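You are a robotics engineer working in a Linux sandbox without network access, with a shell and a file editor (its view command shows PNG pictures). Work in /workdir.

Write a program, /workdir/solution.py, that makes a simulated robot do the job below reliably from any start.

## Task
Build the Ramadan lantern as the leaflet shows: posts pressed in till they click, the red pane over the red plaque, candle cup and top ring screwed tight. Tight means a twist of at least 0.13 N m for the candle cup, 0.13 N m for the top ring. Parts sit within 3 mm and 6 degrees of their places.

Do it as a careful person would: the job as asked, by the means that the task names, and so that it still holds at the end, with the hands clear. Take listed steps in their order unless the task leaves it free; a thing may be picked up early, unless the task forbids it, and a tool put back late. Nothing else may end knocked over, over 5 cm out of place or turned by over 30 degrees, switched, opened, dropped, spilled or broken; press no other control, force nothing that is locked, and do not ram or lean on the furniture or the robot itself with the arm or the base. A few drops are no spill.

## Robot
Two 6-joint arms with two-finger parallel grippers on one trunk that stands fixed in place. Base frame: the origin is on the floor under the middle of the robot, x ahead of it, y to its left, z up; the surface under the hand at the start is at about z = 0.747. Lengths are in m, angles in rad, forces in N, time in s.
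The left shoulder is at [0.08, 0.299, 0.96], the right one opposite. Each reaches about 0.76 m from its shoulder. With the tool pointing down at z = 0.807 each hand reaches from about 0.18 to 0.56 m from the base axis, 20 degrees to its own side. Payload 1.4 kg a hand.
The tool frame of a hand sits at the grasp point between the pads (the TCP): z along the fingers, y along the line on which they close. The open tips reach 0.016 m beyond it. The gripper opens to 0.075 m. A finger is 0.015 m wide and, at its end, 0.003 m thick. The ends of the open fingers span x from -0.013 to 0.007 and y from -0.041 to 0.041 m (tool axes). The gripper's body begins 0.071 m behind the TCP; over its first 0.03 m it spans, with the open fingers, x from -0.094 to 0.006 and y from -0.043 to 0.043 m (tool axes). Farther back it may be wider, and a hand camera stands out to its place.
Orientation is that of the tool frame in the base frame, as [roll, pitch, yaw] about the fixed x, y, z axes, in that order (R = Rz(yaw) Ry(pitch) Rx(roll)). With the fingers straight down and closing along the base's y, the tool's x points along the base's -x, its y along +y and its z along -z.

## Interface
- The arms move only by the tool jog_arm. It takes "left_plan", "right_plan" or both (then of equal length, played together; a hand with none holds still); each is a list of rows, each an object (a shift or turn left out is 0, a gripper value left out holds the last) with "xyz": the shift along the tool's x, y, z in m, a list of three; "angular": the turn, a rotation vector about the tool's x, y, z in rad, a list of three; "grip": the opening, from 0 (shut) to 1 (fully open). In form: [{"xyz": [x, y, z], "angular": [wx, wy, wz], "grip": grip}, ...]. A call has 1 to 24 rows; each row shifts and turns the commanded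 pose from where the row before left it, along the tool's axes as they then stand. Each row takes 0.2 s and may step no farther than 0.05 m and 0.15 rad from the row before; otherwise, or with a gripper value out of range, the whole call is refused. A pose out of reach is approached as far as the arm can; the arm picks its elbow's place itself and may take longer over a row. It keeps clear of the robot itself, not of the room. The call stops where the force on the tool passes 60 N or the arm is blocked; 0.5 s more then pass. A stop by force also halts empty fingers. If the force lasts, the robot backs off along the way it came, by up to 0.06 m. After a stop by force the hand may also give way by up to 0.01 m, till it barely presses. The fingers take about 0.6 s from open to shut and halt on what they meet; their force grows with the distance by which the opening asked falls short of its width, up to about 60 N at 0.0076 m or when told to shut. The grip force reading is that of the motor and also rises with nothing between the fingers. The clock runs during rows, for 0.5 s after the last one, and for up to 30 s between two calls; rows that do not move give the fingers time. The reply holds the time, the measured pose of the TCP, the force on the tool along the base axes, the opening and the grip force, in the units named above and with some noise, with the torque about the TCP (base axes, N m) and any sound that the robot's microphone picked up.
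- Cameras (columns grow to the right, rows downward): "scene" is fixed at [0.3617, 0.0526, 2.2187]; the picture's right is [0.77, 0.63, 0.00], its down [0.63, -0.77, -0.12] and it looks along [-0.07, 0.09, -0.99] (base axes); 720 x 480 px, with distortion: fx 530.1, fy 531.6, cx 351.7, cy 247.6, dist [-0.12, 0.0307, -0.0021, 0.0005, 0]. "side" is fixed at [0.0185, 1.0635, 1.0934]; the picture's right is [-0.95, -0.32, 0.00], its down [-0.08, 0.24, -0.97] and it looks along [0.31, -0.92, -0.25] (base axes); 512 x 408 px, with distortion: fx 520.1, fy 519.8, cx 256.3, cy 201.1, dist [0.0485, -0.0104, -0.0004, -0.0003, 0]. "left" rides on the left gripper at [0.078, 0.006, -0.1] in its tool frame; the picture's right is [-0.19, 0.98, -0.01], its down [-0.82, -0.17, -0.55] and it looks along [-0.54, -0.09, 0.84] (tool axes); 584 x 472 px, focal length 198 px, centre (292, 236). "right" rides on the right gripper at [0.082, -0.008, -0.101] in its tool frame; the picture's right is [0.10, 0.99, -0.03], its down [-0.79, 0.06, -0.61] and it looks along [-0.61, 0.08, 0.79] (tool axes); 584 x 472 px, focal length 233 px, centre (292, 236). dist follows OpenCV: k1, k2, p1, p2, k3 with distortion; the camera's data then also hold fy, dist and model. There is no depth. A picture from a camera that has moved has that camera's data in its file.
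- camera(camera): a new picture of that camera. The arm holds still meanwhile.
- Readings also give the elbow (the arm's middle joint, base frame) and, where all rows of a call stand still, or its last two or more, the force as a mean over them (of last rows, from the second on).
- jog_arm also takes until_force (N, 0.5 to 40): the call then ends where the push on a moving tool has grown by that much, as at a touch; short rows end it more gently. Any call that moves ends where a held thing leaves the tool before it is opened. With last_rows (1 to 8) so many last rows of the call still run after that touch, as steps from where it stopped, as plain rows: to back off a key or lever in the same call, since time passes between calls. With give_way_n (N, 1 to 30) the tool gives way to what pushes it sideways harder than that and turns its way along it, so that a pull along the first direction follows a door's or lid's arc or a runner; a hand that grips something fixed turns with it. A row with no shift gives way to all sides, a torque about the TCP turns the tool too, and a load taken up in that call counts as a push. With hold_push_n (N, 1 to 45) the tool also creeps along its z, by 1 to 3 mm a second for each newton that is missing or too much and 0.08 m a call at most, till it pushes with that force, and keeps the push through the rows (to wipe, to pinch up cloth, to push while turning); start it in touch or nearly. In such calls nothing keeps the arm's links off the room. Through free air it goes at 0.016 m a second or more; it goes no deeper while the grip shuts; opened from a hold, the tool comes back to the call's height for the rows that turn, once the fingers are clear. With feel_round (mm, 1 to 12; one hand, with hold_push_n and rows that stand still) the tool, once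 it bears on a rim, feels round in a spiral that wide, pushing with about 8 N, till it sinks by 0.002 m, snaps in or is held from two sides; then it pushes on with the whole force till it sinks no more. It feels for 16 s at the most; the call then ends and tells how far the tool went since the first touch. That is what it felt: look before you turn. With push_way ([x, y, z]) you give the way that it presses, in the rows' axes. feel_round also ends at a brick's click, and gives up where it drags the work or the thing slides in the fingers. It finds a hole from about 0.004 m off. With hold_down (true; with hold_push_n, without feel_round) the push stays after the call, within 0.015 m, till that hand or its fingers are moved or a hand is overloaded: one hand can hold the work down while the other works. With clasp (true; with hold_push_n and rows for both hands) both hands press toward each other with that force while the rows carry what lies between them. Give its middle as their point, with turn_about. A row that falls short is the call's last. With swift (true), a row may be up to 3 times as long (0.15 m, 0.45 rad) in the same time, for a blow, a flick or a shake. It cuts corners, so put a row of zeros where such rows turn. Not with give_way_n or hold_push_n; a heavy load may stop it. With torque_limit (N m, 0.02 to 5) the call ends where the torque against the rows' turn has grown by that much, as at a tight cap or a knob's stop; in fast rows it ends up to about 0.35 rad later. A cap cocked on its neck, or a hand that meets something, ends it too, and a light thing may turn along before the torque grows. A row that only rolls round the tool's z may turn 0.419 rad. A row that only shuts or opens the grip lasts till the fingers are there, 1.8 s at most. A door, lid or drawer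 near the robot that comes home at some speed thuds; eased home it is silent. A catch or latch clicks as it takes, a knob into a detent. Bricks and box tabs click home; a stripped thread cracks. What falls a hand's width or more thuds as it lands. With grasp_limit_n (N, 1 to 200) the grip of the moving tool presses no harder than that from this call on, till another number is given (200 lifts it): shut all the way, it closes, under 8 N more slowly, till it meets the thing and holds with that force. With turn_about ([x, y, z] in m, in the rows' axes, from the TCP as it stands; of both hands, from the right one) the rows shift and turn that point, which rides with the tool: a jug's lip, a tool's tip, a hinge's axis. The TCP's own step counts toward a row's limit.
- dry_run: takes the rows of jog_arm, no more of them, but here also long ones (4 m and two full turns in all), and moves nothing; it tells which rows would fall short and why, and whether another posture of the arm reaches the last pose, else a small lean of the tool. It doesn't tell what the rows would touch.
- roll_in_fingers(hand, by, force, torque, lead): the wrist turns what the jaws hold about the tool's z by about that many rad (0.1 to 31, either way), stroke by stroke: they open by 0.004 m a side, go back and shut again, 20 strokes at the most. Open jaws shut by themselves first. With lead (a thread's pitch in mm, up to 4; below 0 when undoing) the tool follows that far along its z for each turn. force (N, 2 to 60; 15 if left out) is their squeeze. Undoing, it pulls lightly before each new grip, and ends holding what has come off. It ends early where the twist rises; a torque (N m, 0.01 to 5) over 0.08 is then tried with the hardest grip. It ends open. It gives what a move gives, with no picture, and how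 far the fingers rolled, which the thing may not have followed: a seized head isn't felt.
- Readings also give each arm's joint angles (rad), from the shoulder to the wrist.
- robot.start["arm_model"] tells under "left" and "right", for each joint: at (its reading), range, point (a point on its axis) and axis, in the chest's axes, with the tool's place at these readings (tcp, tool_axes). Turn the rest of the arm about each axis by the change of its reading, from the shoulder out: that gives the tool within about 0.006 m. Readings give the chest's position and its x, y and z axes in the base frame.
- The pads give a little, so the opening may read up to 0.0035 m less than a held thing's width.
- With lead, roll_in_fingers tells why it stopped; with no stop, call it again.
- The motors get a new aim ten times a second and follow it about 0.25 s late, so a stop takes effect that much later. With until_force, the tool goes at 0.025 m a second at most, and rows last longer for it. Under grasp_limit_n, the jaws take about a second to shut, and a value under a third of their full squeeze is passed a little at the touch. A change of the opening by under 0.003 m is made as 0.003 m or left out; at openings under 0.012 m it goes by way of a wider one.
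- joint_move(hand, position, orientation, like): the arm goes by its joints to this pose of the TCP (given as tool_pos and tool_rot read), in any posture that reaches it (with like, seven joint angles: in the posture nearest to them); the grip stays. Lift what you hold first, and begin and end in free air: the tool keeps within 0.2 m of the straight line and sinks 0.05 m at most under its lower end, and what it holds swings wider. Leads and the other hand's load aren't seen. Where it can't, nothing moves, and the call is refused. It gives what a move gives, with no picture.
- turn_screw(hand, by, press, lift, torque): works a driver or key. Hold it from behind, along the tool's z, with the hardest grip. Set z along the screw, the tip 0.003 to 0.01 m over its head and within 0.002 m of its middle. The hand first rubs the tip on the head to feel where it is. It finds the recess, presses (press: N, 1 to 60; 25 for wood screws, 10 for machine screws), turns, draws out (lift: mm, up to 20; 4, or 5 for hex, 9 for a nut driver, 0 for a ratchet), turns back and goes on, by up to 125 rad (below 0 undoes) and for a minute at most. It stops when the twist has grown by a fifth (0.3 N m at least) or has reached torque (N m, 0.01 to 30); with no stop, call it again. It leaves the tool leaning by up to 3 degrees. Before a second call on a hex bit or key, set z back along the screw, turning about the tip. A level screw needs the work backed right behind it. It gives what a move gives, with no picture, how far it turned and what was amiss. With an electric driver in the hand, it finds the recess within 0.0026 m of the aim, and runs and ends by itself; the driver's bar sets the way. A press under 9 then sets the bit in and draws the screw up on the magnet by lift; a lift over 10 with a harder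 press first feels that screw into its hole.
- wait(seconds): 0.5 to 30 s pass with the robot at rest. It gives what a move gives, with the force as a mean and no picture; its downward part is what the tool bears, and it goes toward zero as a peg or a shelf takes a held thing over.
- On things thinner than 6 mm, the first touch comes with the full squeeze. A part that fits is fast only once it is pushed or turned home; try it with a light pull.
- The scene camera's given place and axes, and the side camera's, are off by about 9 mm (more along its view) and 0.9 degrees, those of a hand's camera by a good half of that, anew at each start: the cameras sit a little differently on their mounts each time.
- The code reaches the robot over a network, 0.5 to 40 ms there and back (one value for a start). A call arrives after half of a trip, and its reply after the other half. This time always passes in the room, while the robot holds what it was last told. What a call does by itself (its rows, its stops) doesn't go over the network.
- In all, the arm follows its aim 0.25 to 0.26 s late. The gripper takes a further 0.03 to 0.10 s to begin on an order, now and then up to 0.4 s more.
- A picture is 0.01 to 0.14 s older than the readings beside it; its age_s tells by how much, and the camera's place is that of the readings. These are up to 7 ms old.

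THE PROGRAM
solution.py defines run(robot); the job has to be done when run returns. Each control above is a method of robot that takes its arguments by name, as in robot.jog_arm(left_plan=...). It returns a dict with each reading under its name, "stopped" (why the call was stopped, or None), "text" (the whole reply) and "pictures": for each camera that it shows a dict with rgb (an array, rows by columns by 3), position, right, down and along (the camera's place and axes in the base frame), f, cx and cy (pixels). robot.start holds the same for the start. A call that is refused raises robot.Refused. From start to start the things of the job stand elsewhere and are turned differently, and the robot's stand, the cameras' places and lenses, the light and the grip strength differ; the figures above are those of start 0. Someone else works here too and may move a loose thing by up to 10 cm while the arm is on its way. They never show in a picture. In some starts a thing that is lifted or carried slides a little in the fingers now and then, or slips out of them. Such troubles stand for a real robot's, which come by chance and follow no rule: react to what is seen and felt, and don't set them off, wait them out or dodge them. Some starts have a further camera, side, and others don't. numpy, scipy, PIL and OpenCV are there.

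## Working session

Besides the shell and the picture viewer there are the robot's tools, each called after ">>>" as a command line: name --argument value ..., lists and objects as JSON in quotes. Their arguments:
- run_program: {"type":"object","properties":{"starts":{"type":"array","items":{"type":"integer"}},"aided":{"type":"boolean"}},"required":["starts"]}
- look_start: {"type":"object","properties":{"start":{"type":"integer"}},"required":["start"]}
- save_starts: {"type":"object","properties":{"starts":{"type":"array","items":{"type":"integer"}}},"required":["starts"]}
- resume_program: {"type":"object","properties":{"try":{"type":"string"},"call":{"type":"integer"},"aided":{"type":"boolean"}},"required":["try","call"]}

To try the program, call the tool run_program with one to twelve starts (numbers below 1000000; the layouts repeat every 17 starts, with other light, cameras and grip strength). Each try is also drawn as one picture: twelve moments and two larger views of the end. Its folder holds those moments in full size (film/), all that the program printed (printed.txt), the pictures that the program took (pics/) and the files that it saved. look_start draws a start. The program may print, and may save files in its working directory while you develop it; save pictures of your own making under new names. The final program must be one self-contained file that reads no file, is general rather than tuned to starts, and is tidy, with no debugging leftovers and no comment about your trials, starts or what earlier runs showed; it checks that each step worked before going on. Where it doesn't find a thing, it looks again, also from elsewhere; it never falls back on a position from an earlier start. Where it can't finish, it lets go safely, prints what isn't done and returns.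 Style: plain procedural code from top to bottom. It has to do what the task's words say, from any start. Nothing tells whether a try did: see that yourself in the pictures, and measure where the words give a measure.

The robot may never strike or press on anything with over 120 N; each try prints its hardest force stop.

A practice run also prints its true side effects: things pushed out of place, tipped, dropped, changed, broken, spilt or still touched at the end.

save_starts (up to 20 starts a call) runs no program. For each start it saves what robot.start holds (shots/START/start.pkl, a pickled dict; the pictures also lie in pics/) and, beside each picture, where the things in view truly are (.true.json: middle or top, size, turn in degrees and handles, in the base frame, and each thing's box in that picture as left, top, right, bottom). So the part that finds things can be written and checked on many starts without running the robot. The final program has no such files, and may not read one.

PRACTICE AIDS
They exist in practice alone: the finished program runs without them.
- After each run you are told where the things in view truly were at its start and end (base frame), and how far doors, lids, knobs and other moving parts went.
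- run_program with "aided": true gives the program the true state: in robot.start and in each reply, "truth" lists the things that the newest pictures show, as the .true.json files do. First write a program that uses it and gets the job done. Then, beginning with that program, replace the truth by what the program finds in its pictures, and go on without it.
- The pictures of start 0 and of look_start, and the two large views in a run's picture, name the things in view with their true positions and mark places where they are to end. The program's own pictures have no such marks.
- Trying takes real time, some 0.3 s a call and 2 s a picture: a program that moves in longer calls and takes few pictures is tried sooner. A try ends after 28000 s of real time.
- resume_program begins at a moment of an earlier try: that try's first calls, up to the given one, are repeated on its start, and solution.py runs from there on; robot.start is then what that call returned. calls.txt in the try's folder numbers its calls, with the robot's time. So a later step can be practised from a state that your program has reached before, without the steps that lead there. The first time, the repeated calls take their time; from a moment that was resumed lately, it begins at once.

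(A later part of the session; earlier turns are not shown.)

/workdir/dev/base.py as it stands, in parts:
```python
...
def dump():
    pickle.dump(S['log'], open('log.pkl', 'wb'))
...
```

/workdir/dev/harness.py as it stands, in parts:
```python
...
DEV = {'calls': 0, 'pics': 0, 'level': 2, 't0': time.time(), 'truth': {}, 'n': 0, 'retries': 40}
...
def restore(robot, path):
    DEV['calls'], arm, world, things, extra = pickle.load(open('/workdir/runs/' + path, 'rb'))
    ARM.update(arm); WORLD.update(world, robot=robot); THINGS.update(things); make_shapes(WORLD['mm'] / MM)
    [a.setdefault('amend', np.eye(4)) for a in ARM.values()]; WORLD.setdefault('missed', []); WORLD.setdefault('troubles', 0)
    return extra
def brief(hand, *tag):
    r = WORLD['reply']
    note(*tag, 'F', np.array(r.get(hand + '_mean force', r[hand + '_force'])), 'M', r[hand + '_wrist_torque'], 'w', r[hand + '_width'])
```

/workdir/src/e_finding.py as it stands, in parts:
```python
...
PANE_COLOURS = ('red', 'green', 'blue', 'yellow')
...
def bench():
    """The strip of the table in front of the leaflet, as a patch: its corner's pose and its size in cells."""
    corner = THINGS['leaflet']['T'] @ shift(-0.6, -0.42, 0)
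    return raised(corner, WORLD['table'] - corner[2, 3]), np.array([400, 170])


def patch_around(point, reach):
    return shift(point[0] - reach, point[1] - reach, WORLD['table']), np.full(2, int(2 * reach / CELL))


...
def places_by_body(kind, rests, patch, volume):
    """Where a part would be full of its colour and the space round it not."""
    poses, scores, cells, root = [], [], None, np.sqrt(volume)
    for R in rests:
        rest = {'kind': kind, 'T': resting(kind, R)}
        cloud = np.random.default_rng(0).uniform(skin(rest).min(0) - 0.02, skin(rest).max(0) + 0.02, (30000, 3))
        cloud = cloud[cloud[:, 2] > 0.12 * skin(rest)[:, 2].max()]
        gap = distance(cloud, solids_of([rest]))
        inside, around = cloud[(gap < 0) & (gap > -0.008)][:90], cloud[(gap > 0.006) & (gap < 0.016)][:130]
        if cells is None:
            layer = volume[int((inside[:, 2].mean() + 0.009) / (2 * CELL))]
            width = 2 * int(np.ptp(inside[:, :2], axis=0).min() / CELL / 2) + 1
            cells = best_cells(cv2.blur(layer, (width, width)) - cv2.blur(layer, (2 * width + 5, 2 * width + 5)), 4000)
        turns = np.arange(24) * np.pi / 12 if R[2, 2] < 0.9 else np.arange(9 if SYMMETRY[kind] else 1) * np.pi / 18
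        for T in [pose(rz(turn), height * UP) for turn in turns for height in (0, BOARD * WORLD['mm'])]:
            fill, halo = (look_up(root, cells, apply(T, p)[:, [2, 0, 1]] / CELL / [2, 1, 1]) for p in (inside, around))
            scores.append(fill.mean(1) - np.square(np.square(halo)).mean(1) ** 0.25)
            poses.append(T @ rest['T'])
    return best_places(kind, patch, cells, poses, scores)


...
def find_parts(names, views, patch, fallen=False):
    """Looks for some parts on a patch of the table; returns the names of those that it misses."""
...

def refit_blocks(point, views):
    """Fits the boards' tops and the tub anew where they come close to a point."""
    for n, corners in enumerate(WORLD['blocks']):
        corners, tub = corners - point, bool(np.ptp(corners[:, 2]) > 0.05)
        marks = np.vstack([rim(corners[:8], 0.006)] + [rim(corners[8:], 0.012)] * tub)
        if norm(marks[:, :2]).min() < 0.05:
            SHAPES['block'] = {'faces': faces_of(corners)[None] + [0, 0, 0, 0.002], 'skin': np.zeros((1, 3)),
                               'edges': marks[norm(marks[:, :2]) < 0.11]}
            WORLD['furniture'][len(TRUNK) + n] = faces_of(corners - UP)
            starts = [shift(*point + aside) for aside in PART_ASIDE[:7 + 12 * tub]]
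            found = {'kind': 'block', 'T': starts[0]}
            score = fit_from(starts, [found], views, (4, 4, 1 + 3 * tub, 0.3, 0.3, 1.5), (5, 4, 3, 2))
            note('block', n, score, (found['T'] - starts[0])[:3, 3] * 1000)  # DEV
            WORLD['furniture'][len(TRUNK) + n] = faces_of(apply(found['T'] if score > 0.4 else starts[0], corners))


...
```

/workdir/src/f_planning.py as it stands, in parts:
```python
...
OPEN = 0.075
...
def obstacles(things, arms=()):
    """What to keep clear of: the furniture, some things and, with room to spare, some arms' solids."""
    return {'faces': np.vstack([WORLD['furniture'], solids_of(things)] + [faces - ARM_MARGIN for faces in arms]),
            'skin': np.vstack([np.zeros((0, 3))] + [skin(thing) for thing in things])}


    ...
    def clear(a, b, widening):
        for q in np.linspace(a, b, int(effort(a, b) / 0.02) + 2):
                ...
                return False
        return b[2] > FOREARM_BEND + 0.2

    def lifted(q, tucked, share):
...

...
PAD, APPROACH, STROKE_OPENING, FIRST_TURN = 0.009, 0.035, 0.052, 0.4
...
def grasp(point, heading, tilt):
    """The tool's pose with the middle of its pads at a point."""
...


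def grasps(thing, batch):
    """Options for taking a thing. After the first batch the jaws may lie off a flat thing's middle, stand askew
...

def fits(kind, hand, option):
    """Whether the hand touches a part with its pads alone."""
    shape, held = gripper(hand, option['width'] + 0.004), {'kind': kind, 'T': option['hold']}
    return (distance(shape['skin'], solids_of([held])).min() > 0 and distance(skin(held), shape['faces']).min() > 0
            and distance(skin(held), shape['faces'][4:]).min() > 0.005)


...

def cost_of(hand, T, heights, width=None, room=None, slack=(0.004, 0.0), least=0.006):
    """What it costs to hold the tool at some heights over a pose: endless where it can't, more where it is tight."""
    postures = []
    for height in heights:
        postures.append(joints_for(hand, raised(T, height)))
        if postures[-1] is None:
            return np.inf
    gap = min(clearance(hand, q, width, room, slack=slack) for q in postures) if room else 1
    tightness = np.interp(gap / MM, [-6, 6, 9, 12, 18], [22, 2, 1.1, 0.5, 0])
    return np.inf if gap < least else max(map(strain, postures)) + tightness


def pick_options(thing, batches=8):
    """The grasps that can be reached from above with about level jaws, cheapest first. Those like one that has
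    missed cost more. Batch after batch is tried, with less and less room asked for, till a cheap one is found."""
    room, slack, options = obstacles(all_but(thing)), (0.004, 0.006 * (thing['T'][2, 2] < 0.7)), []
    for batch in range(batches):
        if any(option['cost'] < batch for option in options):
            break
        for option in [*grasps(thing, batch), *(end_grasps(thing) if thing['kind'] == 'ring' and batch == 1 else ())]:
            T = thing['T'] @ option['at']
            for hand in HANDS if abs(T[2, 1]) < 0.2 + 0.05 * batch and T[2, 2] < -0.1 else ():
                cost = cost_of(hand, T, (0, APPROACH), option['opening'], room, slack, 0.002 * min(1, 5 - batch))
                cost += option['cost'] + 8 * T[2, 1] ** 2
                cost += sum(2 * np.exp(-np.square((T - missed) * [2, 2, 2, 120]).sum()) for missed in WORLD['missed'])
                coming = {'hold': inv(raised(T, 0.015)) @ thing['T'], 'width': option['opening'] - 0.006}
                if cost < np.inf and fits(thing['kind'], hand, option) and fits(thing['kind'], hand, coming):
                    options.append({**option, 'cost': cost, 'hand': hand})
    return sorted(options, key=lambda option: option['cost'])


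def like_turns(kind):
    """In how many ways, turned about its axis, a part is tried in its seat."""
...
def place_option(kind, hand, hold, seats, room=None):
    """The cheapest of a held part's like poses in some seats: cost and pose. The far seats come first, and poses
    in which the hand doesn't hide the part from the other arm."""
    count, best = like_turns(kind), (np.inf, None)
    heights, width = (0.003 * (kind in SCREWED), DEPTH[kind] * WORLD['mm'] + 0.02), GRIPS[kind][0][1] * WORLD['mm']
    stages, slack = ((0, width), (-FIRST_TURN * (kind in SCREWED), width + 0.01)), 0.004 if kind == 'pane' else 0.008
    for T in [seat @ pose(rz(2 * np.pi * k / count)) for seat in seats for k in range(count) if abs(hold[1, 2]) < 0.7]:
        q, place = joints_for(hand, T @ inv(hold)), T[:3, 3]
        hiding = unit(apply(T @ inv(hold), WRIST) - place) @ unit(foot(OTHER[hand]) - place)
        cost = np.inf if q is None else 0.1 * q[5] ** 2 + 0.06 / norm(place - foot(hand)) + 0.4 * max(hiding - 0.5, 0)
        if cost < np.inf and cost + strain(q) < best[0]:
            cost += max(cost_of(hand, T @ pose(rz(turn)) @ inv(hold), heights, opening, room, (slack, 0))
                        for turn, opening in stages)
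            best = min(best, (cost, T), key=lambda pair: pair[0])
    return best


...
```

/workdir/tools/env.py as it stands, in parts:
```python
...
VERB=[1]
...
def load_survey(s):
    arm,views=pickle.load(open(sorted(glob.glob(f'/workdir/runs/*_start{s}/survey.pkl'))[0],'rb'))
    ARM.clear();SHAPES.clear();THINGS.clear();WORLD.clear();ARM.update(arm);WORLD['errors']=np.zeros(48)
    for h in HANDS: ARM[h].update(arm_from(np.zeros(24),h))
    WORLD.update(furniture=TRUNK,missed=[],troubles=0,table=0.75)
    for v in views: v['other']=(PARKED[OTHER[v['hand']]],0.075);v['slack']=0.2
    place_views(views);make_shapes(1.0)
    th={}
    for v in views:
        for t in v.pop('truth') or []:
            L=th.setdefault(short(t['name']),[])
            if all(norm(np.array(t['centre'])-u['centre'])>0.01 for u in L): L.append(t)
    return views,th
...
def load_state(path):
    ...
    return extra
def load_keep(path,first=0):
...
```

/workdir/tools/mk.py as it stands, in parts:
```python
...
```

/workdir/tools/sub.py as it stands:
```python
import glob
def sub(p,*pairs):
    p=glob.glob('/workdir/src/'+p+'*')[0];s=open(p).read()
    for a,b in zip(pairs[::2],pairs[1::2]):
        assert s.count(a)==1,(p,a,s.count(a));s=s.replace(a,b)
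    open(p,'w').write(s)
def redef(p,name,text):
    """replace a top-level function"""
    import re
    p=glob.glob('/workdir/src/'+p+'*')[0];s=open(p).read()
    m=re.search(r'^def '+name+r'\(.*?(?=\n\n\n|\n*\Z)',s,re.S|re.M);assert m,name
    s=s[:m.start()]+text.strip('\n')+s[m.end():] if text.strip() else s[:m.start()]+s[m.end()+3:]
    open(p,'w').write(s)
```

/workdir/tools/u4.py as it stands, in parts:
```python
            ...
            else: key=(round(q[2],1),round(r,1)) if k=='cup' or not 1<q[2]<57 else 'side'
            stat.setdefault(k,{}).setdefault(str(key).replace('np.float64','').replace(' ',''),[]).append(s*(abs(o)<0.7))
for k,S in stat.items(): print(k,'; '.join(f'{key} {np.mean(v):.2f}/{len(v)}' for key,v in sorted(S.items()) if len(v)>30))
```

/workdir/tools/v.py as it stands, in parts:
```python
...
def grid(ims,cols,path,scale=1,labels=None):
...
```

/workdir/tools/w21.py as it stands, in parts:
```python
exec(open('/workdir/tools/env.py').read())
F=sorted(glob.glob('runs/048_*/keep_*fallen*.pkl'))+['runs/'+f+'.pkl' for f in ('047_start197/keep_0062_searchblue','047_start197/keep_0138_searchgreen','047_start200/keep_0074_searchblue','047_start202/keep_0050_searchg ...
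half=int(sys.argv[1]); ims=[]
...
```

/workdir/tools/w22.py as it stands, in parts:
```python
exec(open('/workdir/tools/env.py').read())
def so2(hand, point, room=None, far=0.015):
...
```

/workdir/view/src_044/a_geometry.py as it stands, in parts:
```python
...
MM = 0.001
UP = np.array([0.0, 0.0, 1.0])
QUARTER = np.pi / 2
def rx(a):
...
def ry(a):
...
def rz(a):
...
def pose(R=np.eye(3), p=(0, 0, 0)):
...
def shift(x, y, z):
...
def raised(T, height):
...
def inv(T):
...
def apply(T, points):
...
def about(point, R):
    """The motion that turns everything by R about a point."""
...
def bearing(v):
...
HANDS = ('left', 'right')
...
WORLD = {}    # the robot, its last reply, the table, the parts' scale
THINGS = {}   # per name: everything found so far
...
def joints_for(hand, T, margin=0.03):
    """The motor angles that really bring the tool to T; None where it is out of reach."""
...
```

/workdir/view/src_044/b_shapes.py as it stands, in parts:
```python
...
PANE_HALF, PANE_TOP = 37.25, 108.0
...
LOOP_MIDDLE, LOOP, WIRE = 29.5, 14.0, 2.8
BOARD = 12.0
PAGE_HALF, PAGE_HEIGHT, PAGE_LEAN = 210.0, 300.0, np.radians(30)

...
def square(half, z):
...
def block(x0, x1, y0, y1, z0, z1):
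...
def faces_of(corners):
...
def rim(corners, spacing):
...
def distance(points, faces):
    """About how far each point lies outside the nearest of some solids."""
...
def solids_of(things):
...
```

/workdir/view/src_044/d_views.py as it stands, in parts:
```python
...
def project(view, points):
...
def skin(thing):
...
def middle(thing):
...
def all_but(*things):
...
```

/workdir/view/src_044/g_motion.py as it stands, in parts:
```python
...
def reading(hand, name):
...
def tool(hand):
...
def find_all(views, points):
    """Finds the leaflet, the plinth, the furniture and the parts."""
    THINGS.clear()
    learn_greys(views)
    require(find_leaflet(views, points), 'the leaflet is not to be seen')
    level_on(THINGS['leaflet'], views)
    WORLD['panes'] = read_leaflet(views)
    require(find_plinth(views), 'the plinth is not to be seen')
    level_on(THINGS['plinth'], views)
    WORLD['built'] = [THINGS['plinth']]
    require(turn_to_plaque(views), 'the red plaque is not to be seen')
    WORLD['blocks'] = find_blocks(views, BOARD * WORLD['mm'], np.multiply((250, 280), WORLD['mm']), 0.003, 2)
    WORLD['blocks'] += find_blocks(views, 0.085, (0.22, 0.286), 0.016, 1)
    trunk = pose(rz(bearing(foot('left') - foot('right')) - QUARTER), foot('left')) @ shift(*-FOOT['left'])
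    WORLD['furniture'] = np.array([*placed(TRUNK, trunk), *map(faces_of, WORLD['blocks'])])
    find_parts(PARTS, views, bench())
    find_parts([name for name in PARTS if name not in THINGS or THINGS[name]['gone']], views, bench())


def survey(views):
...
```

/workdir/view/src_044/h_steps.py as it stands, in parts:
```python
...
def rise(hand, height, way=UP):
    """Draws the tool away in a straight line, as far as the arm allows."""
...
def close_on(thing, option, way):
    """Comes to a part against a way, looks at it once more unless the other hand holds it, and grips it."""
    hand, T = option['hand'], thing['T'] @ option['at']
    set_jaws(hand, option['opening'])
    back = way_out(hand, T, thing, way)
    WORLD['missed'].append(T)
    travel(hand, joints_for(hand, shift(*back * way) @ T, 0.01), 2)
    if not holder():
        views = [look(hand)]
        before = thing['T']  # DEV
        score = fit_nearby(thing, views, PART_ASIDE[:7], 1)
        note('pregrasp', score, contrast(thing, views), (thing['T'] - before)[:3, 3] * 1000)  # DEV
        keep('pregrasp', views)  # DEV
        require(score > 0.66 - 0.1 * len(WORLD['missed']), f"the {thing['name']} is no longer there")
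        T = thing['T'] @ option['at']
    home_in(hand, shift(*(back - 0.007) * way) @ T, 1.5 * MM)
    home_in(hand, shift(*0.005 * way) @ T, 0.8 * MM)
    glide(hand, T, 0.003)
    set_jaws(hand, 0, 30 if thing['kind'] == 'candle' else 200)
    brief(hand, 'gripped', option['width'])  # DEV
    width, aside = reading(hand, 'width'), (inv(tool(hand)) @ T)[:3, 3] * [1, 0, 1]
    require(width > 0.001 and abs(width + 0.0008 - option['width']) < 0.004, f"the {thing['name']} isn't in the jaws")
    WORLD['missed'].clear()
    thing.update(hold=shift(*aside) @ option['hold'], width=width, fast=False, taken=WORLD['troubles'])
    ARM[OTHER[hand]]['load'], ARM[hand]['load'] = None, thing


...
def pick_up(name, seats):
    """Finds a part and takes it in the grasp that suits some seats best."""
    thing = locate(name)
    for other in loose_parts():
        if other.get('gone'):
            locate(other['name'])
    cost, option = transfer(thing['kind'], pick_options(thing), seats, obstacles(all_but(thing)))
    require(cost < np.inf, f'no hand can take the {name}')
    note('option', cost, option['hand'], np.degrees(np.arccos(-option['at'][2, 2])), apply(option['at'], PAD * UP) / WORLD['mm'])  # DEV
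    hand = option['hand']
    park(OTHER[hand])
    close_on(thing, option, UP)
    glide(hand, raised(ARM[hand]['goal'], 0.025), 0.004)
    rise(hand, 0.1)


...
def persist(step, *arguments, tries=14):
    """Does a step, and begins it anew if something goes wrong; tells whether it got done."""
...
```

```bash
cd /workdir && cp solution.py view/final_049.py && cp -r src view/src_049 && cat dev/harness.py && cat dev/z14.py dev/z13.py
```

```text
import os, pickle, time, traceback
np.set_printoptions(precision=2, suppress=True, linewidth=220)
cv2.setNumThreads(1)
DEV = {'calls': 0, 'pics': 0, 'level': 2, 't0': time.time(), 'truth': {}, 'n': 0, 'retries': 40}
def short(n): return n.replace('lantern ', '').replace(' glass pane', '').replace('corner ', '').replace('candle cup', 'cup').replace('top ', '')
def note(*a, level=1):
    if level <= DEV['level']: print(f"#{DEV['calls']}", *[round(float(x), 3) if isinstance(x, (float, np.floating)) else x for x in a], flush=True)
class Proxy:
    def __init__(self, robot): self.robot = robot; self.start = robot.start; self.Refused = robot.Refused
    def __getattr__(self, name):
        def call(**kw):
            r = getattr(self.robot, name)(**kw); DEV['calls'] += 1; DEV['pics'] += name == 'camera'
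            if name == 'camera' and r.get('truth'): DEV['truth'] = r['truth']
            extra = {k: v for k, v in r.items() if not k.startswith(('left_', 'right_', 'chest')) and 'allow a turn' not in k and k not in ('text', 'pictures', 'truth', 'time', 'arm_model') and v is not None}
            if extra and name != 'camera': note('   >>', str(extra)[:400])
            return r
        return call
def tell(*names):
    note('   TRUE', [(short(t['name']), t['centre'], t.get('yaw'), t.get('tilt')) for t in DEV['truth'] if short(t['name']) in names])
def state():
    return (DEV['calls'], ARM, {k: v for k, v in WORLD.items() if k != 'robot'} | {'reply': {k: v for k, v in WORLD['reply'].items() if k != 'pictures'}}, THINGS)
def checkpoint(tag, extra=None):
    DEV['n'] = DEV['n'] + 1 if tag.startswith('trouble') else DEV['n'] if tag.startswith('over') else 0
    if DEV['n'] > DEV['retries']: raise KeyError('too many troubles')
    pickle.dump(state() + (extra,), open(f"state_{tag.replace(' ', '')}.pkl", 'wb'))
    note(f"== {tag}: sim {WORLD['reply']['time']:.0f}s real {time.time() - DEV['t0']:.0f}s cpu {time.process_time():.0f}s pics {DEV['pics']}")
def keep(tag, views):
    small = [{**v, 'rgb': None} for v in views]
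    pickle.dump(state() + (small,), open(f"keep_{DEV['calls']:04d}_{tag.replace(' ', '')}.pkl", 'wb'))
_look = look
def look(hand):
    v = _look(hand); v['pic'] = DEV['pics'] - 1; return v
def restore(robot, path):
    DEV['calls'], arm, world, things, extra = pickle.load(open('/workdir/runs/' + path, 'rb'))
    ARM.update(arm); WORLD.update(world, robot=robot); THINGS.update(things); make_shapes(WORLD['mm'] / MM)
    [a.setdefault('amend', np.eye(4)) for a in ARM.values()]; WORLD.setdefault('missed', []); WORLD.setdefault('troubles', 0)
    return extra
def brief(hand, *tag):
    r = WORLD['reply']
    note(*tag, 'F', np.array(r.get(hand + '_mean force', r[hand + '_force'])), 'M', r[hand + '_wrist_torque'], 'w', r[hand + '_width'])


def quick(robot):
    import glob
    lens = inv(pose(Rotation.from_euler('xyz', robot.start['left_tool_rot']).as_matrix(), robot.start['left_tool_pos'])) @ lens_pose(robot.start['pictures']['left'])
    def gap(f):
        arm = pickle.load(open(f, 'rb'))[1]
        return np.abs(arm['left']['bracket'] - lens).max() + abs(arm['left']['f'] - robot.start['pictures']['left']['f']) / 1e4
    path = min(glob.glob('/workdir/runs/04[234]_*/state_survey.pkl'), key=gap)
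    restore(robot, path[len('/workdir/runs/'):]); DEV['calls'] = 0; note(path, gap(path))
    WORLD['reply'] = robot.start
    for hand in HANDS: ARM[hand].update(aim=posture(hand), goal=tool(hand))
    for hand in HANDS: drive(hand, [PARKED[hand]])


_jog = jog
def jog(hand, rows, **options):
    if DEV.get('drop') is not None and ARM[hand]['load']:
        if len(rows) > DEV['drop']:
            n, load, DEV['drop'], ARM[hand]['load'] = DEV['drop'], ARM[hand]['load'], None, None
            _jog(hand, rows[:n] + [{**rows[n], 'grip': 0.17}] + rows[n + 1:n + 3])
            load['T'] = tool(hand) @ load['hold']
            load['T'] = raised(load['T'], WORLD['table'] - skin(load)[:, 2].min())
            q = ARM[hand]['aim']
            _jog(hand, rows[n + 3:] or [STILL])
            raise RuntimeError('dropped on purpose')
        DEV['drop'] -= len(rows)
    _jog(hand, rows, **options)


def run(robot):
    quick(robot)
    spot, rng = building_spot(), np.random.default_rng(int(ARM['left']['f'] * 100))
    global loose_parts
    loose_parts = lambda: []
    down = set()
    for name in WORLD['panes']:
        if name in down: continue
        seats = [spot @ seat_of(name)]
        DEV['drop'] = n = int(rng.uniform(8, 24))
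        try:
            pick_up(name, seats)
            hand = holder(); thing = THINGS[name]
            T = place_option('pane', hand, thing['hold'], seats)[1]
            travel(hand, joints_for(hand, raised(T @ inv(thing['hold']), 0.13)))
            DEV['drop'] = 0; jog(hand, [STILL] * 3)
        except RuntimeError as e: note(name, n, e)
        park('right')
        truth = robot.camera(camera='scene')['truth']
        for t in truth:
            other = short(t['name'])
            if other in PANE_COLOURS and t['tilt'] > 5 and other not in down:
                down.add(other); DEV['truth'] = truth; tell(other)
                place = np.r_[middle(THINGS[other])[:2], WORLD['table']]
                WORLD['case'] = (place, t)
                keep('fallen' + other, look_at(place + circle(0.14, 0.02), [], 6, WORLD['table'] + 0.135, steep=2))
                THINGS.pop(other)


def corner_options(pane):
    mm, room, found = WORLD['mm'], obstacles(all_but(pane)), []
    for (sx, top), depth, side, tilt in product(product((-1, 1), (0, 1)), (0.016,), (-1, 1), (0, 0.2, -0.2, 0.4)):
        corner = apply(pane['T'], np.array([sx * PANE_HALF, 0, top * PANE_TOP]) * mm)
        inward = pane['T'][:3, :3] @ unit(np.array([-sx, 0, 1 - 2 * top], float))
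        T = grasp(corner + depth * inward, bearing(side * inward), tilt) @ shift(0, 0, -0.003)
        for hand in HANDS:
            cost = cost_of(hand, T, (0, APPROACH), 0.07, room, (0.004, 0.006))
            if cost < np.inf: found.append((cost + abs(tilt) + 0.3 * (T[:3, 0] @ inward < 0), hand, T))
    return sorted(found, key=lambda f: f[0])


def run(robot):
    restore(robot, '044_start203/state_trouble750.pkl')
    pane = THINGS['red']
    for force in (12, 200):
        options = corner_options(pane)
        note(len(options), options[0])
        _, hand, T = options[0]
        set_jaws(hand, 0.07)
        travel(hand, joints_for(hand, raised(T, APPROACH)), 2)
        views = [look(hand)]; before = pane['T']
        note(fit_nearby(pane, views, PART_ASIDE[:7], 1)); tell('red')
        T = pane['T'] @ inv(before) @ T
        home_in(hand, raised(T, 0.01), MM); glide(hand, T, 0.002, still=1); brief(hand, off_goal(hand) * 1000)
        keep('a', [look(hand)])
        set_jaws(hand, 0, force); brief(hand, 'shut')
        keep('b', [look(hand)]); tell('red')
        try:
            for h in (0.005, 0.015, 0.03):
                glide(hand, raised(T, h), 0.004); brief(hand, 'up', h); keep('c', [look(hand)]); tell('red')
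            jog(hand, [STILL] * 20); brief(hand, 'later'); keep('d', [look(hand)]); tell('red')
            glide(hand, T, 0.004)
        except RuntimeError as e: note(e)
        set_jaws(hand, 0.07); rise(hand, 0.04)
        locate('red')
```

View /workdir/runs/049_start303/film.png

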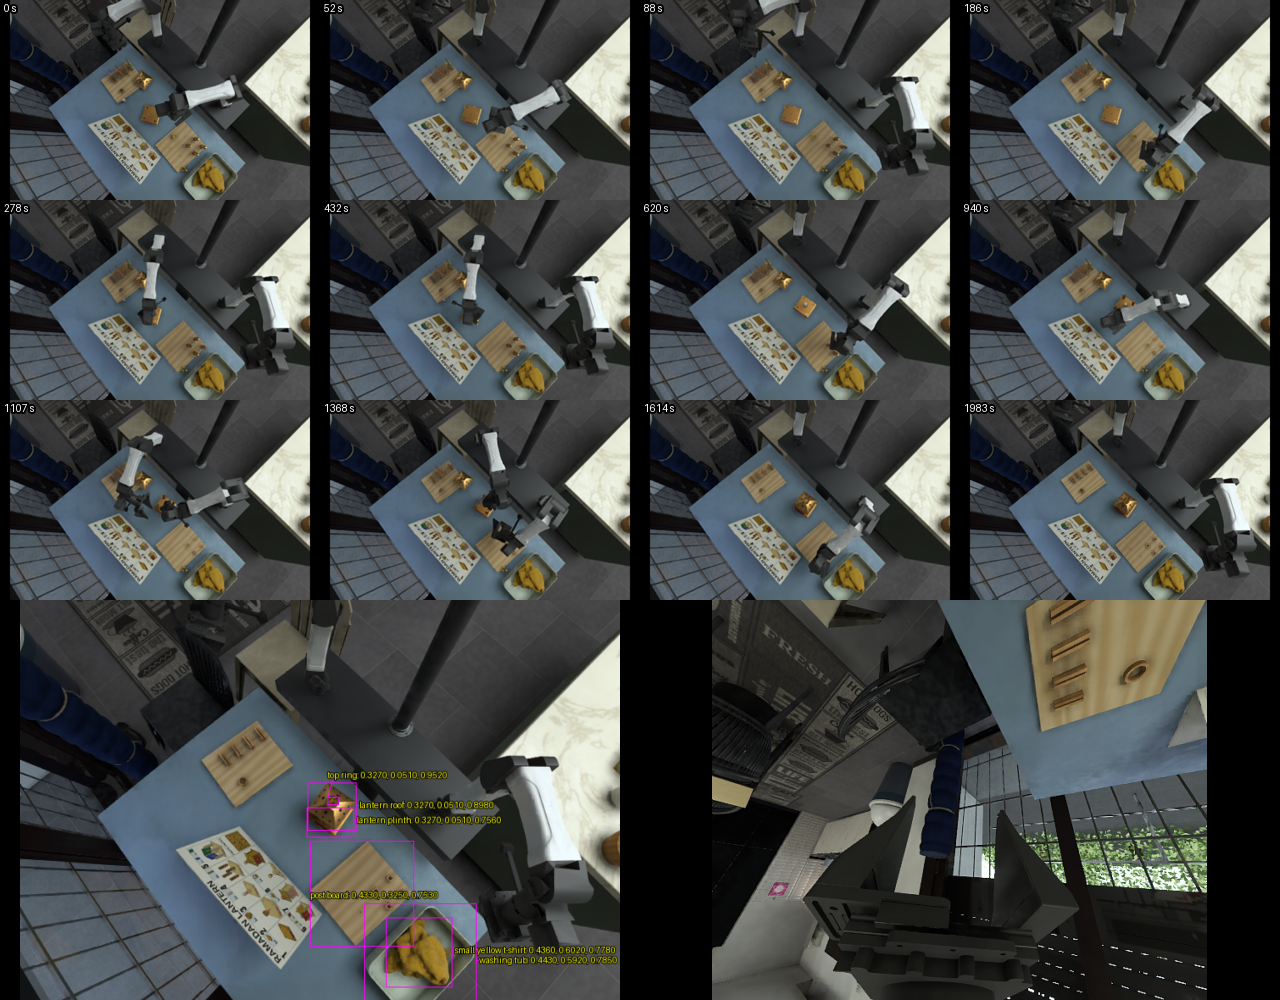

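```bash
cd /workdir && python3 - <<'EOF'
import sys; sys.path.insert(0,'/workdir/tools')
from sub import *
sub('b_',"BOARD = 12.0\n","BOARD, RAIL = 12.0, 20.0\n")
sub('e_',"""        for T in [pose(rz(turn), height * UP) for turn in turns for height in (0, BOARD * WORLD['mm'])]:""",
"""        heights = (0, BOARD, BOARD + RAIL) if kind == 'pane' else (0, BOARD)
        for T in [pose(rz(turn), height * WORLD['mm'] * UP) for turn, height in product(turns, heights)]:""")
EOF
(python3 tools/w21.py 0 > view/o0.txt 2>&1 &  python3 tools/w21.py 1 > view/o1.txt 2>&1; wait); cat view/o0.txt view/o1.txt | sed 's/keep_//; s/.pkl//; s/array//; s/np.float64//'
```

```text
048_start198/0099_fallenred [0.374, -0.413, 0.818] 27 -> None 10
048_start199/0049_fallenyellow [0.43, -0.484, 0.76] 90 -> ((1.07), ([ 392., -492.,  747.]), 1) 4
048_start199/0095_fallenblue [0.644, -0.406, 0.768] 97 -> ((1.09), ([ 607., -419.,  756.]), 7) 4
048_start201/0052_fallenyellow [0.381, -0.334, 0.774] 87 -> ((1.17), ([ 356., -331.,  772.]), 4) 4
048_start201/0077_fallenblue [0.552, -0.368, 0.754] 90 -> ((1.16), ([ 528., -365.,  753.]), 0) 4
048_start204/0069_fallengreen [0.29, -0.221, 0.779] 90 -> ((1.13), ([ 250., -231.,  773.]), 1) 4
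048_start204/0140_fallenred [0.401, 0.005, 0.751] 90 -> ((1.18), ([372., -12., 743.]), 0) 4
048_start206/0075_fallenyellow [0.237, -0.434, 0.751] 90 -> ((1.18), ([ 279., -423.,  731.]), 1) 4
048_start206/0122_fallenred [0.547, -0.344, 0.761] 90 -> ((1.02), ([ 586., -318.,  740.]), 1) 3
048_start208/0067_fallengreen [0.726, 0.283, 0.762] 100 -> ((1.11), ([730., 304., 755.]), 10) 4
048_start208/0133_fallenred [0.649, 0.2, 0.773] 81 -> ((1.15), ([655., 217., 763.]), 9) 4
047_start197/0138_searchgreen None None -> ((1.18), ([ 311., -368.,  783.]), 5) 4
047_start202/0050_searchgreen None None -> ((0.85), ([ 540., -361.,  748.]), 24) 5
044_start203/0743_searchred None None -> ((1.14), ([ 333., -291.,  770.]), 0) 5
048_start199/0037_fallenred [0.437, -0.328, 0.795] 71 -> ((1.05), ([ 405., -337.,  782.]), 18) 4
048_start199/0061_fallengreen [0.484, -0.374, 0.794] 79 -> ((0.62), ([ 261., -637.,  749.]), 61) 9
048_start201/0038_fallenred [0.434, -0.363, 0.774] 87 -> ((1.09), ([ 410., -360.,  771.]), 4) 4
048_start201/0064_fallengreen [0.37, -0.503, 0.743] 90 -> ((1.07), ([ 346., -501.,  741.]), 1) 7
048_start204/0035_fallenyellow [0.422, 0.016, 0.748] 90 -> ((1.15), ([394.,  -2., 739.]), 1) 4
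048_start204/0103_fallenblue [0.569, -0.235, 0.748] 90 -> ((1.19), ([ 526., -259.,  742.]), 0) 4
048_start206/0041_fallengreen [0.527, -0.112, 0.748] 90 -> ((1.15), ([552., -87., 730.]), 1) 4
048_start206/0088_fallenblue [0.249, -0.452, 0.748] 90 -> ((0.77), ([ 602., -533.,  795.]), 90) 7
048_start208/0034_fallenyellow [0.572, 0.075, 0.764] 90 -> ((1.11), ([582.,  91., 758.]), 0) 4
048_start208/0099_fallenblue [0.502, 0.327, 0.766] 76 -> ((1.19), ([504., 339., 757.]), 14) 4
047_start197/0062_searchblue None None -> None 11
047_start200/0074_searchblue None None -> ((1.19), ([ 568., -238.,  746.]), 1) 4
044_start203/0730_searchred None None -> ((1.11), ([ 333., -291.,  770.]), 0) 4
042_start119/0709_searchred None None -> ((1.07), ([ 210., -147.,  786.]), 39) 4
```

```bash
cd /workdir && grep -n "furniture" src/*.py | cut -c1-170; python3 - <<'EOF'
import sys; sys.path.insert(0,'/workdir/tools')
from sub import *
sub('e_','''def refit_blocks(point, views):''','''def add_rails():
    """Adds to the furniture the four rails of the board on which the panes stand."""
    panes = solids_of(thing for thing in THINGS.values() if thing['kind'] == 'pane')
    for board, y in product(WORLD['blocks'], range(-125, 60, 58)):
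        top = pose(rz(bearing(board[2] - board[1])), board[:8].mean(0))
        rail = apply(top, block(30, 90, y, y + 20, 0, RAIL) * WORLD['mm'])
        if distance(rail, panes).min() < 0.06:
            WORLD['furniture'] = np.vstack([WORLD['furniture'], [faces_of(rail)]])


def refit_blocks(point, views):''')
sub('g_',"""THINGS[name]['gone']], views, bench())
""","""THINGS[name]['gone']], views, bench())
    add_rails()
""")
sub('f_','''def fits(kind, hand, option):''','''def rim_grasps(pane):
    """Options for taking a lying pane: by its long edges, if the jaws span them, or with one finger under its rim.
    The fingers then point down but come in along the pane, which swings up between them as it is lifted."""
    mm, centre = WORLD['mm'], PANE_TOP / 2 * WORLD['mm'] * UP
    ways = np.random.default_rng(0).uniform(-1, 1, (900, 3)) * [2.3, 0.6, 0.8]
    for end, face, (around, lean, pitch) in product((0, np.pi), (0, np.pi), ways) if pane['T'][2, 2] < 0.9 else ():
        like, out = about(centre, rx(end) @ rz(face)), ry(-around)[:, 2]
        point = centre + out / np.abs(out / [PANE_HALF - 6, 1, PANE_TOP / 2 - 6]).max() * mm
        G = grasp(point, 0, around + lean)
        yield {'cost': 1 + lean ** 2 + 2 * pitch ** 2, 'at': like @ G @ about(PAD * UP, rx(pitch)), 'hold': inv(G),
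               'width': 3 * mm, 'opening': 0.01 + 0.017 * abs(pitch), 'way': -(pane['T'] @ like @ G)[:3, 2]}
        if 2 * PANE_HALF * mm < OPEN - MM and abs(around) < 0.1:
            G = pose(rx(-QUARTER) @ rz(-QUARTER) @ ry(lean), centre * (1 + pitch / 2)) @ shift(0, 0, -0.012)
            yield {'cost': 1 + 2 * lean ** 2 + pitch ** 2, 'at': like @ G, 'hold': inv(G),
                   'width': 2 * PANE_HALF * mm, 'opening': OPEN}


def fits(kind, hand, option):''')
redef('f_','pick_options','''
def pick_options(thing, batches=8):
    """The grasps that can be reached, mostly from above with about level jaws, cheapest first. Those like one that
    has missed cost more. Batch after batch is tried, with less and less room asked for, till a cheap one is found."""
    room, slack, options = obstacles(all_but(thing)), (0.004, 0.006 * (thing['T'][2, 2] < 0.7)), []
    special = {'ring': end_grasps, 'pane': rim_grasps}.get(thing['kind'])
    for batch in range(batches):
        if any(option['cost'] < batch for option in options):
            break
        for option in [*grasps(thing, batch), *(special(thing) if special and batch == 1 else ())]:
            T, way = thing['T'] @ option['at'], option.get('way', UP)
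            for hand in HANDS if ('way' in option or abs(T[2, 1]) < 0.2 + 0.05 * batch) and T[2, 2] < -0.1 else ():
                cost = cost_of(hand, T, (0, APPROACH), option['opening'], room, slack, 0.002 * min(1, 5 - batch), way)
                cost += option['cost'] + 8 * (T[2, 1] * way[2]) ** 2
                cost += sum(2 * np.exp(-np.square((T - missed) * [2, 2, 2, 120]).sum()) for missed in WORLD['missed'])
                coming = {'hold': inv(shift(*0.015 * way) @ T) @ thing['T'], 'width': option['opening'] - 0.006}
                if cost < np.inf and fits(thing['kind'], hand, option) and fits(thing['kind'], hand, coming):
                    options.append({**option, 'cost': cost, 'hand': hand})
    return sorted(options, key=lambda option: option['cost'])
''')
sub('f_','''slack=(0.004, 0.0), least=0.006):''','''slack=(0.004, 0.0), least=0.006, up=UP):''',
"postures.append(joints_for(hand, raised(T, height)))","postures.append(joints_for(hand, shift(*height * up) @ T))",
"""    for T in [seat @ pose(rz(2 * np.pi * k / count)) for seat in seats for k in range(count) if abs(hold[1, 2]) < 0.7]:""",
"""    by_ends = abs(hold[1, 0 if kind == 'pane' else 2]) > 0.7
    for T in [seat @ pose(rz(2 * np.pi * k / count)) for seat in seats for k in range(count) if not by_ends]:""")
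sub('h_',"""    brief(hand, 'gripped', option['width'])  # DEV
    width, aside = reading(hand, 'width'), (inv(tool(hand)) @ T)[:3, 3] * [1, 0, 1]
""","""    aside = (inv(tool(hand)) @ T)[:3, 3] * [1, 0, 1]
    brief(hand, 'shut', aside * 1000) if 'way' in option else None  # DEV
    rise(hand, 0.07 * ('way' in option))
    brief(hand, 'gripped', option['width'])  # DEV
    width = reading(hand, 'width')
""","close_on(thing, option, UP)","close_on(thing, option, option.get('way', UP))")
EOF
cat > tools/w24.py <<'EOF'
exec(open('/workdir/tools/env.py').read())
VERB[0]=0
F=sorted(glob.glob('runs/048_*/keep_*fallen*.pkl'))+['runs/'+f+'.pkl' for f in ('047_start197/keep_0138_searchgreen','047_start200/keep_0074_searchblue','044_start203/keep_0730_searchred')]+sorted(glob.glob('runs/042_start119/keep*searchred.pkl'))[:1]
half=int(sys.argv[1])
for f in F[half::2]:
    name=[c for c in PANE_COLOURS if c in f][0]; c='view/fp_'+f[5:].replace('/','_')
    if not os.path.exists(c):
        views=load_keep(f)
        spot=WORLD['case'][0] if 'fallen' in f else np.r_[middle(THINGS[name])[:2],WORLD['table']] if name in THINGS else np.array([0.38,-0.3,WORLD['table']])
        find_parts([name],views,patch_around(spot,0.21),fallen=True); pickle.dump(THINGS.get(name),open(c,'wb'))
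    th=pickle.load(open(c,'rb'))
    if not th or th['score']<0.9: continue
    s=f.split('start')[1].split('/')[0]; load_state(glob.glob(f'runs/04[24]_start{s}/state_survey.pkl')[0]); n=len(WORLD['furniture']); add_rails(); rails=WORLD['furniture'][n:]
    load_state(f); THINGS[name]=th; WORLD['furniture']=np.vstack([WORLD['furniture'],rails]); WORLD['missed']=[]
    t0=time.time(); O=pick_options(th)
    def d(o): return f"{o['cost']:.1f} {o['hand'][0]} "+('scoop' if 'way' in o else 'edge' if o['width']>0.05 else 'plain')+f" z{(th['T']@o['at'])[2,2]:.2f}"
    print(f[5:].replace('keep_','')[:-4],len(rails),f"w{2*PANE_HALF*WORLD['mm']*1000:.0f} h{(middle(th)[2]-WORLD['table'])*1000:.0f} slope{np.degrees(np.arccos(abs(th['T'][2,1]))):.0f}",len(O),[d(o) for o in O[:2]],round(time.time()-t0),flush=True)
EOF
(python3 tools/w24.py 0 > view/o0.txt 2>&1 &  python3 tools/w24.py 1 > view/o1.txt 2>&1; wait); cat view/o0.txt view/o1.txt | sort
```

```text
src/d_views.py:41:    """The solids that may hide something in a view: both hands, the furniture and the other things."""
src/d_views.py:44:                      WORLD['furniture'] + [0, 0, 0, 4 * MM], solids_of(others)])
src/e_finding.py:140:                and distance([middle(thing)], WORLD['furniture'])[0] > -0.004):
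src/e_finding.py:282:    """How much of a thing would be within the furniture or the leaflet, whose white is the candle's."""
src/e_finding.py:283:    solids = np.vstack([WORLD['furniture'], solids_of([THINGS['leaflet']])])
src/e_finding.py:435:            WORLD['furniture'][len(TRUNK) + n] = faces_of(corners - UP)
src/e_finding.py:440:            WORLD['furniture'][len(TRUNK) + n] = faces_of(apply(found['T'] if score > 0.4 else starts[0], corners))
src/f_planning.py:29:    """What to keep clear of: the furniture, some things and, with room to spare, some arms' solids."""
src/f_planning.py:30:    return {'faces': np.vstack([WORLD['furniture'], solids_of(things)] + [faces - ARM_MARGIN for faces in arms]),
src/g_motion.py:168:                 furniture=TRUNK, built=[], missed=[], troubles=0)
src/g_motion.py:178:    """Finds the leaflet, the plinth, the furniture and the parts."""
src/g_motion.py:191:    WORLD['furniture'] = np.array([*placed(TRUNK, trunk), *map(faces_of, WORLD['blocks'])])
042_start119/0709_searchred 4 w70 h42 slope39 48 ['1.7 r edge z-0.93', '2.0 r edge z-0.95'] 5
044_start203/0730_searchred 4 w77 h31 slope0 95 ['3.1 r scoop z-0.70', '3.1 r scoop z-0.60'] 4
047_start197/0138_searchgreen 4 w77 h33 slope5 28 ['2.3 r scoop z-0.41', '2.7 r scoop z-0.43'] 4
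047_start200/0074_searchblue 4 w73 h10 slope1 5 ['7.3 r edge z-1.00', '8.0 r edge z-0.98'] 5
048_start199/0037_fallenred 4 w71 h30 slope18 7 ['3.9 r scoop z-0.69', '5.9 r scoop z-0.61'] 4
048_start199/0049_fallenyellow 4 w71 h-4 slope1 6 ['8.8 r edge z-1.00', '8.9 r edge z-1.00'] 4
048_start199/0095_fallenblue 4 w71 h5 slope7 0 [] 4
048_start201/0038_fallenred 4 w70 h29 slope4 71 ['2.1 r scoop z-0.50', '2.3 r scoop z-0.53'] 4
048_start201/0052_fallenyellow 4 w70 h29 slope4 33 ['3.7 r scoop z-0.68', '3.8 r scoop z-0.72'] 4
048_start201/0064_fallengreen 4 w70 h-1 slope1 22 ['3.9 r edge z-1.00', '4.2 r edge z-1.00'] 3
048_start201/0077_fallenblue 4 w70 h10 slope0 7 ['2.8 r edge z-0.89', '5.8 r edge z-1.00'] 2
048_start204/0035_fallenyellow 4 w70 h-3 slope1 15 ['7.0 l edge z-1.00', '7.1 l edge z-1.00'] 5
048_start204/0069_fallengreen 4 w70 h30 slope1 116 ['1.4 r edge z-1.00', '1.6 r edge z-1.00'] 4
048_start204/0103_fallenblue 4 w70 h-0 slope0 6 ['4.4 r edge z-0.98', '4.9 r edge z-0.95'] 4
048_start204/0140_fallenred 4 w70 h1 slope0 27 ['2.6 l edge z-1.00', '2.6 l edge z-1.00'] 4
048_start206/0041_fallengreen 4 w76 h-0 slope1 0 [] 5
048_start206/0075_fallenyellow 4 w76 h1 slope1 0 [] 5
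048_start206/0122_fallenred 4 w76 h10 slope1 1 ['10.0 r scoop z-0.51'] 4
048_start208/0034_fallenyellow 4 w70 h14 slope0 123 ['2.5 r scoop z-0.61', '2.5 r scoop z-0.61'] 4
048_start208/0067_fallengreen 4 w70 h11 slope10 11 ['7.9 l scoop z-0.64', '8.3 l scoop z-0.71'] 3
048_start208/0099_fallenblue 4 w70 h13 slope14 153 ['1.6 l scoop z-0.62', '1.7 l scoop z-0.54'] 3
048_start208/0133_fallenred 4 w70 h19 slope9 34 ['2.6 l scoop z-0.54', '2.6 l scoop z-0.53'] 3
```

```bash
cd /workdir && cat > dev/z15.py <<'EOF'


def run(robot):
    restore(robot, '044_start203/state_survey.pkl'); n = len(WORLD['furniture']); add_rails(); rails = WORLD['furniture'][n:]
    THINGS.clear()
    restore(robot, '044_start203/state_trouble750.pkl')
    WORLD['furniture'] = np.vstack([WORLD['furniture'], rails]); DEV['retries'] = 5
    persist(mount, 'red')
EOF
python3 tools/mk.py dev dev/z15.py; grep -n "Trouble\|== " runs/044_start203/log.txt | tail -40 | head -14
```

```text
216:#490 == overpost 2: sim 833s real 2080s cpu 314s pics 127
242:#519 == post 2: sim 856s real 2131s cpu 317s pics 135
247:#545 == overgreen: sim 913s real 2208s cpu 325s pics 140
269:#568 == green: sim 936s real 2261s cpu 328s pics 148
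274:#594 == overblue: sim 997s real 2341s cpu 337s pics 153
292:Trouble: the blue sticks.
293:#610 == trouble610: sim 1015s real 2382s cpu 340s pics 159
294:#615 == overblue: sim 1030s real 2414s cpu 342s pics 160
316:#639 == blue: sim 1056s real 2480s cpu 347s pics 168
321:#664 == overyellow: sim 1112s real 2576s cpu 356s pics 173
345:#690 == yellow: sim 1137s real 2638s cpu 359s pics 181
351:Trouble: the red has slipped out.
352:#709 == trouble709: sim 1176s real 2692s cpu 367s pics 185
369:Trouble: no hand can take the red.
```

>>> resume_program --try "044_start203" --call 750 --aided true

```text
start 203: the program ran to its end; ended at 1427 s after 70 calls; force stops 0; side effects: none; picture: runs/050_start203/film.png
truly, at the start (base frame, m): lantern plinth middle [0.489, 0.125, 0.76], turned 99.0 degrees; lantern candle middle [0.516, -0.243, 0.789], turned -150.0 degrees; red glass pane middle [0.382, -0.31, 0.813], turned -97.0 degrees; yellow glass pane middle [0.419, -0.324, 0.813], turned 80.0 degrees; green glass pane middle [0.302, -0.298, 0.813], turned -83.0 degrees; blue glass pane middle [0.264, -0.294, 0.813], turned 83.0 degrees; lantern roof middle [0.353, -0.134, 0.802], turned 51.0 degrees; candle cup middle [0.382, 0.298, 0.774], turned 151.0 degrees; corner post middle [0.35, 0.49, 0.821], turned -96.0 degrees; corner post middle [0.343, 0.418, 0.821], turned -96.0 degrees; corner post middle [0.422, 0.483, 0.821], turned -96.0 degrees; corner post middle [0.415, 0.411, 0.821], turned 84.0 degrees; top ring middle [0.517, 0.38, 0.765], turned 23.0 degrees; pane board middle [0.388, -0.249, 0.761], turned -97.0 degrees; post board middle [0.453, 0.376, 0.757], turned -96.0 degrees; lantern leaflet middle [0.69, 0.066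, 0.877], turned -94.0 degrees
truly, at the end (base frame, m): lantern plinth middle [0.305, 0.064, 0.76], turned 8.0 degrees; lantern candle middle [0.304, 0.065, 0.814], turned -135.0 degrees; red glass pane middle [0.312, 0.022, 0.822], turned -172.0 degrees; yellow glass pane middle [0.347, 0.072, 0.822], turned -82.0 degrees; green glass pane middle [0.299, 0.108, 0.822], turned -172.0 degrees; blue glass pane middle [0.262, 0.058, 0.822], turned 98.0 degrees; lantern roof middle [0.353, -0.134, 0.802], turned 51.0 degrees; candle cup middle [0.305, 0.065, 0.783], turned -128.0 degrees; corner post middle [0.354, 0.028, 0.818], turned 99.0 degrees; corner post middle [0.268, 0.015, 0.818], turned 99.0 degrees; corner post middle [0.256, 0.101, 0.818], turned 99.0 degrees; corner post middle [0.341, 0.114, 0.818], turned 9.0 degrees; top ring middle [0.517, 0.38, 0.765], turned 23.0 degrees; pane board middle [0.388, -0.249, 0.761], turned -97.0 degrees; lantern leaflet middle [0.69, 0.066, 0.877], turned -94.0 degrees; post board middle [0.453, 0.376, 0.757], turned -96.0 degrees
built 11
```

```bash
cd /workdir && grep -v "lantern" runs/050_start203/log.txt | cut -c1-170
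```

```text
#758 closer red 1.126 [-0.08  2.55 -1.11] [-0.19  0.61  0.33]
#758 option 5.88 right 87.813 [31.25  0.   76.76]
#763 pregrasp 1.137 0.3 [ 0.03 -0.03  0.36]
#767 shut [ 1.02  0.   -0.92] F [-1.   -0.45  3.83] M [0.36, -0.25, 0.11] w 0.002
#768 gripped 0.003 F [ 0.5 -1.5 -2. ] M [-0.04, 0.02, 0.0] w 0.002
#770 handover right [ 0.   -0.   89.48] [-0.45  0.   -0.89]
#780    held 1 0.99 [-1.43 -0.24 -1.38] [0.17 0.92 0.02]
#792 gripped 0.003 F [0.54 0.48 0.73] M [0.01, -0.01, -0.08] w 0.002
#800 == overred: sim 1406s real 171s cpu 41s pics 8
#802    held 1 1.031 [ 1.56  0.3  -0.55] [ 0.08 -0.49  0.02]
#807    held 0 0.999 [ 0.13 -0.1  -0.19] [-0.    0.09  0.01]
#807    at [-1.86 -1.32  4.85]
#809    tap [-0.12 -0.78 -5.09] F [-0.6  1.1  0.4] M [0.01, 0.06, -0.01] w 0.002
#811    held 0 1.015 [0.01 0.38 0.31] [ 0.04 -0.13 -0.1 ]
#811    seen [ 0.18 -0.38 -4.84]
#812    down [-0.76  0.13 99.39] F [-0.1 -0.8  0.7] M [-0.01, 0.01, -0.01] w 0.002
#813    down [-0.57  0.18 87.  ] F [-0.7  0.3 -0.4] M [-0.02, 0.04, 0.02] w 0.002
#814    down [-0.58 -0.16 60.57] F [-0.3 -0.1  0.9] M [0.0, 0.03, 0.01] w 0.002
#815    down [-1.34  0.26 28.25] F [ 0.4  0.5 -0.1] M [0.01, 0.04, 0.02] w 0.002
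#816    down [-2.08  0.52  2.36] F [ 0.1 -1.6  0.7] M [0.12, 0.04, 0.02] w 0.002
#820 seated red 1.129 [ 0.04  0.21 -0.68] [-0.02 -0.01  0.05]
#820    TRUE [('plinth', [0.305, 0.064, 0.76], 8.0, 0), ('red', [0.312, 0.022, 0.822], -172.0, 180)]
#820 == end: sim 1427s real 212s cpu 45s pics 16
```

```bash
cd /workdir && cat > tools/w25.py <<'EOF'
exec(open('/workdir/tools/env.py').read())
ims=[]
for f in ('keep_0758_closerred','keep_0763_pregrasp','keep_0780_measure'):
    views=load_keep('050_start203/'+f+'.pkl'); th=THINGS['red']
    for v in views[:3]:
        uv=project(v,skin(th));a=np.clip(uv.min(0)-12,0,[570,460]).astype(int);b=np.clip(uv.max(0)+12,a+8,[584,472]).astype(int);z=420/max(b-a)
        ims.append(cv2.resize((255*(v['rgb'][a[1]:b[1],a[0]:b[0]]/255.)**0.7).astype(np.uint8),None,fx=z,fy=z,interpolation=cv2.INTER_CUBIC))
print(len(ims)); import inspect; print(inspect.getsource(grid))
grid(ims[:3]+ims[4:],3)
EOF
python3 tools/w25.py
```

```text
7
def grid(ims,cols,path,scale=1,labels=None):
    out=[]
    for i,im in enumerate(ims):
        im=cv2.resize(np.ascontiguousarray(im),None,fx=scale,fy=scale,interpolation=cv2.INTER_CUBIC if scale>1 else cv2.INTER_AREA)
        cv2.putText(im,str(labels[i] if labels else i),(4,14),0,0.5,(255,255,0),1); out.append(im)
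    h=max(i.shape[0] for i in out);w=max(i.shape[1] for i in out)
    out=[np.pad(i,((0,h-i.shape[0]),(0,w-i.shape[1]),(0,0))) for i in out]
    while len(out)%cols: out.append(out[0]*0)
    cv2.imwrite(path,np.vstack([np.hstack(out[i:i+cols]) for i in range(0,len(out),cols)])[...,::-1])
Traceback (most recent call last):
  File "/workdir/tools/w25.py", line 9, in <module>
    grid(ims[:3]+ims[4:],3)
    ~~~~^^^^^^^^^^^^^^^^^^^
TypeError: grid() missing 1 required positional argument: 'path'
```

```bash
cd /workdir && sed -i "s/grid(ims\[:3\]+ims\[4:\],3)/grid(ims[:3]+ims[4:],3,'view/a.png')/; /inspect/d" tools/w25.py && python3 tools/w25.py
```

```text
sed: -e expression #1, char 60: unknown option to 's'
```

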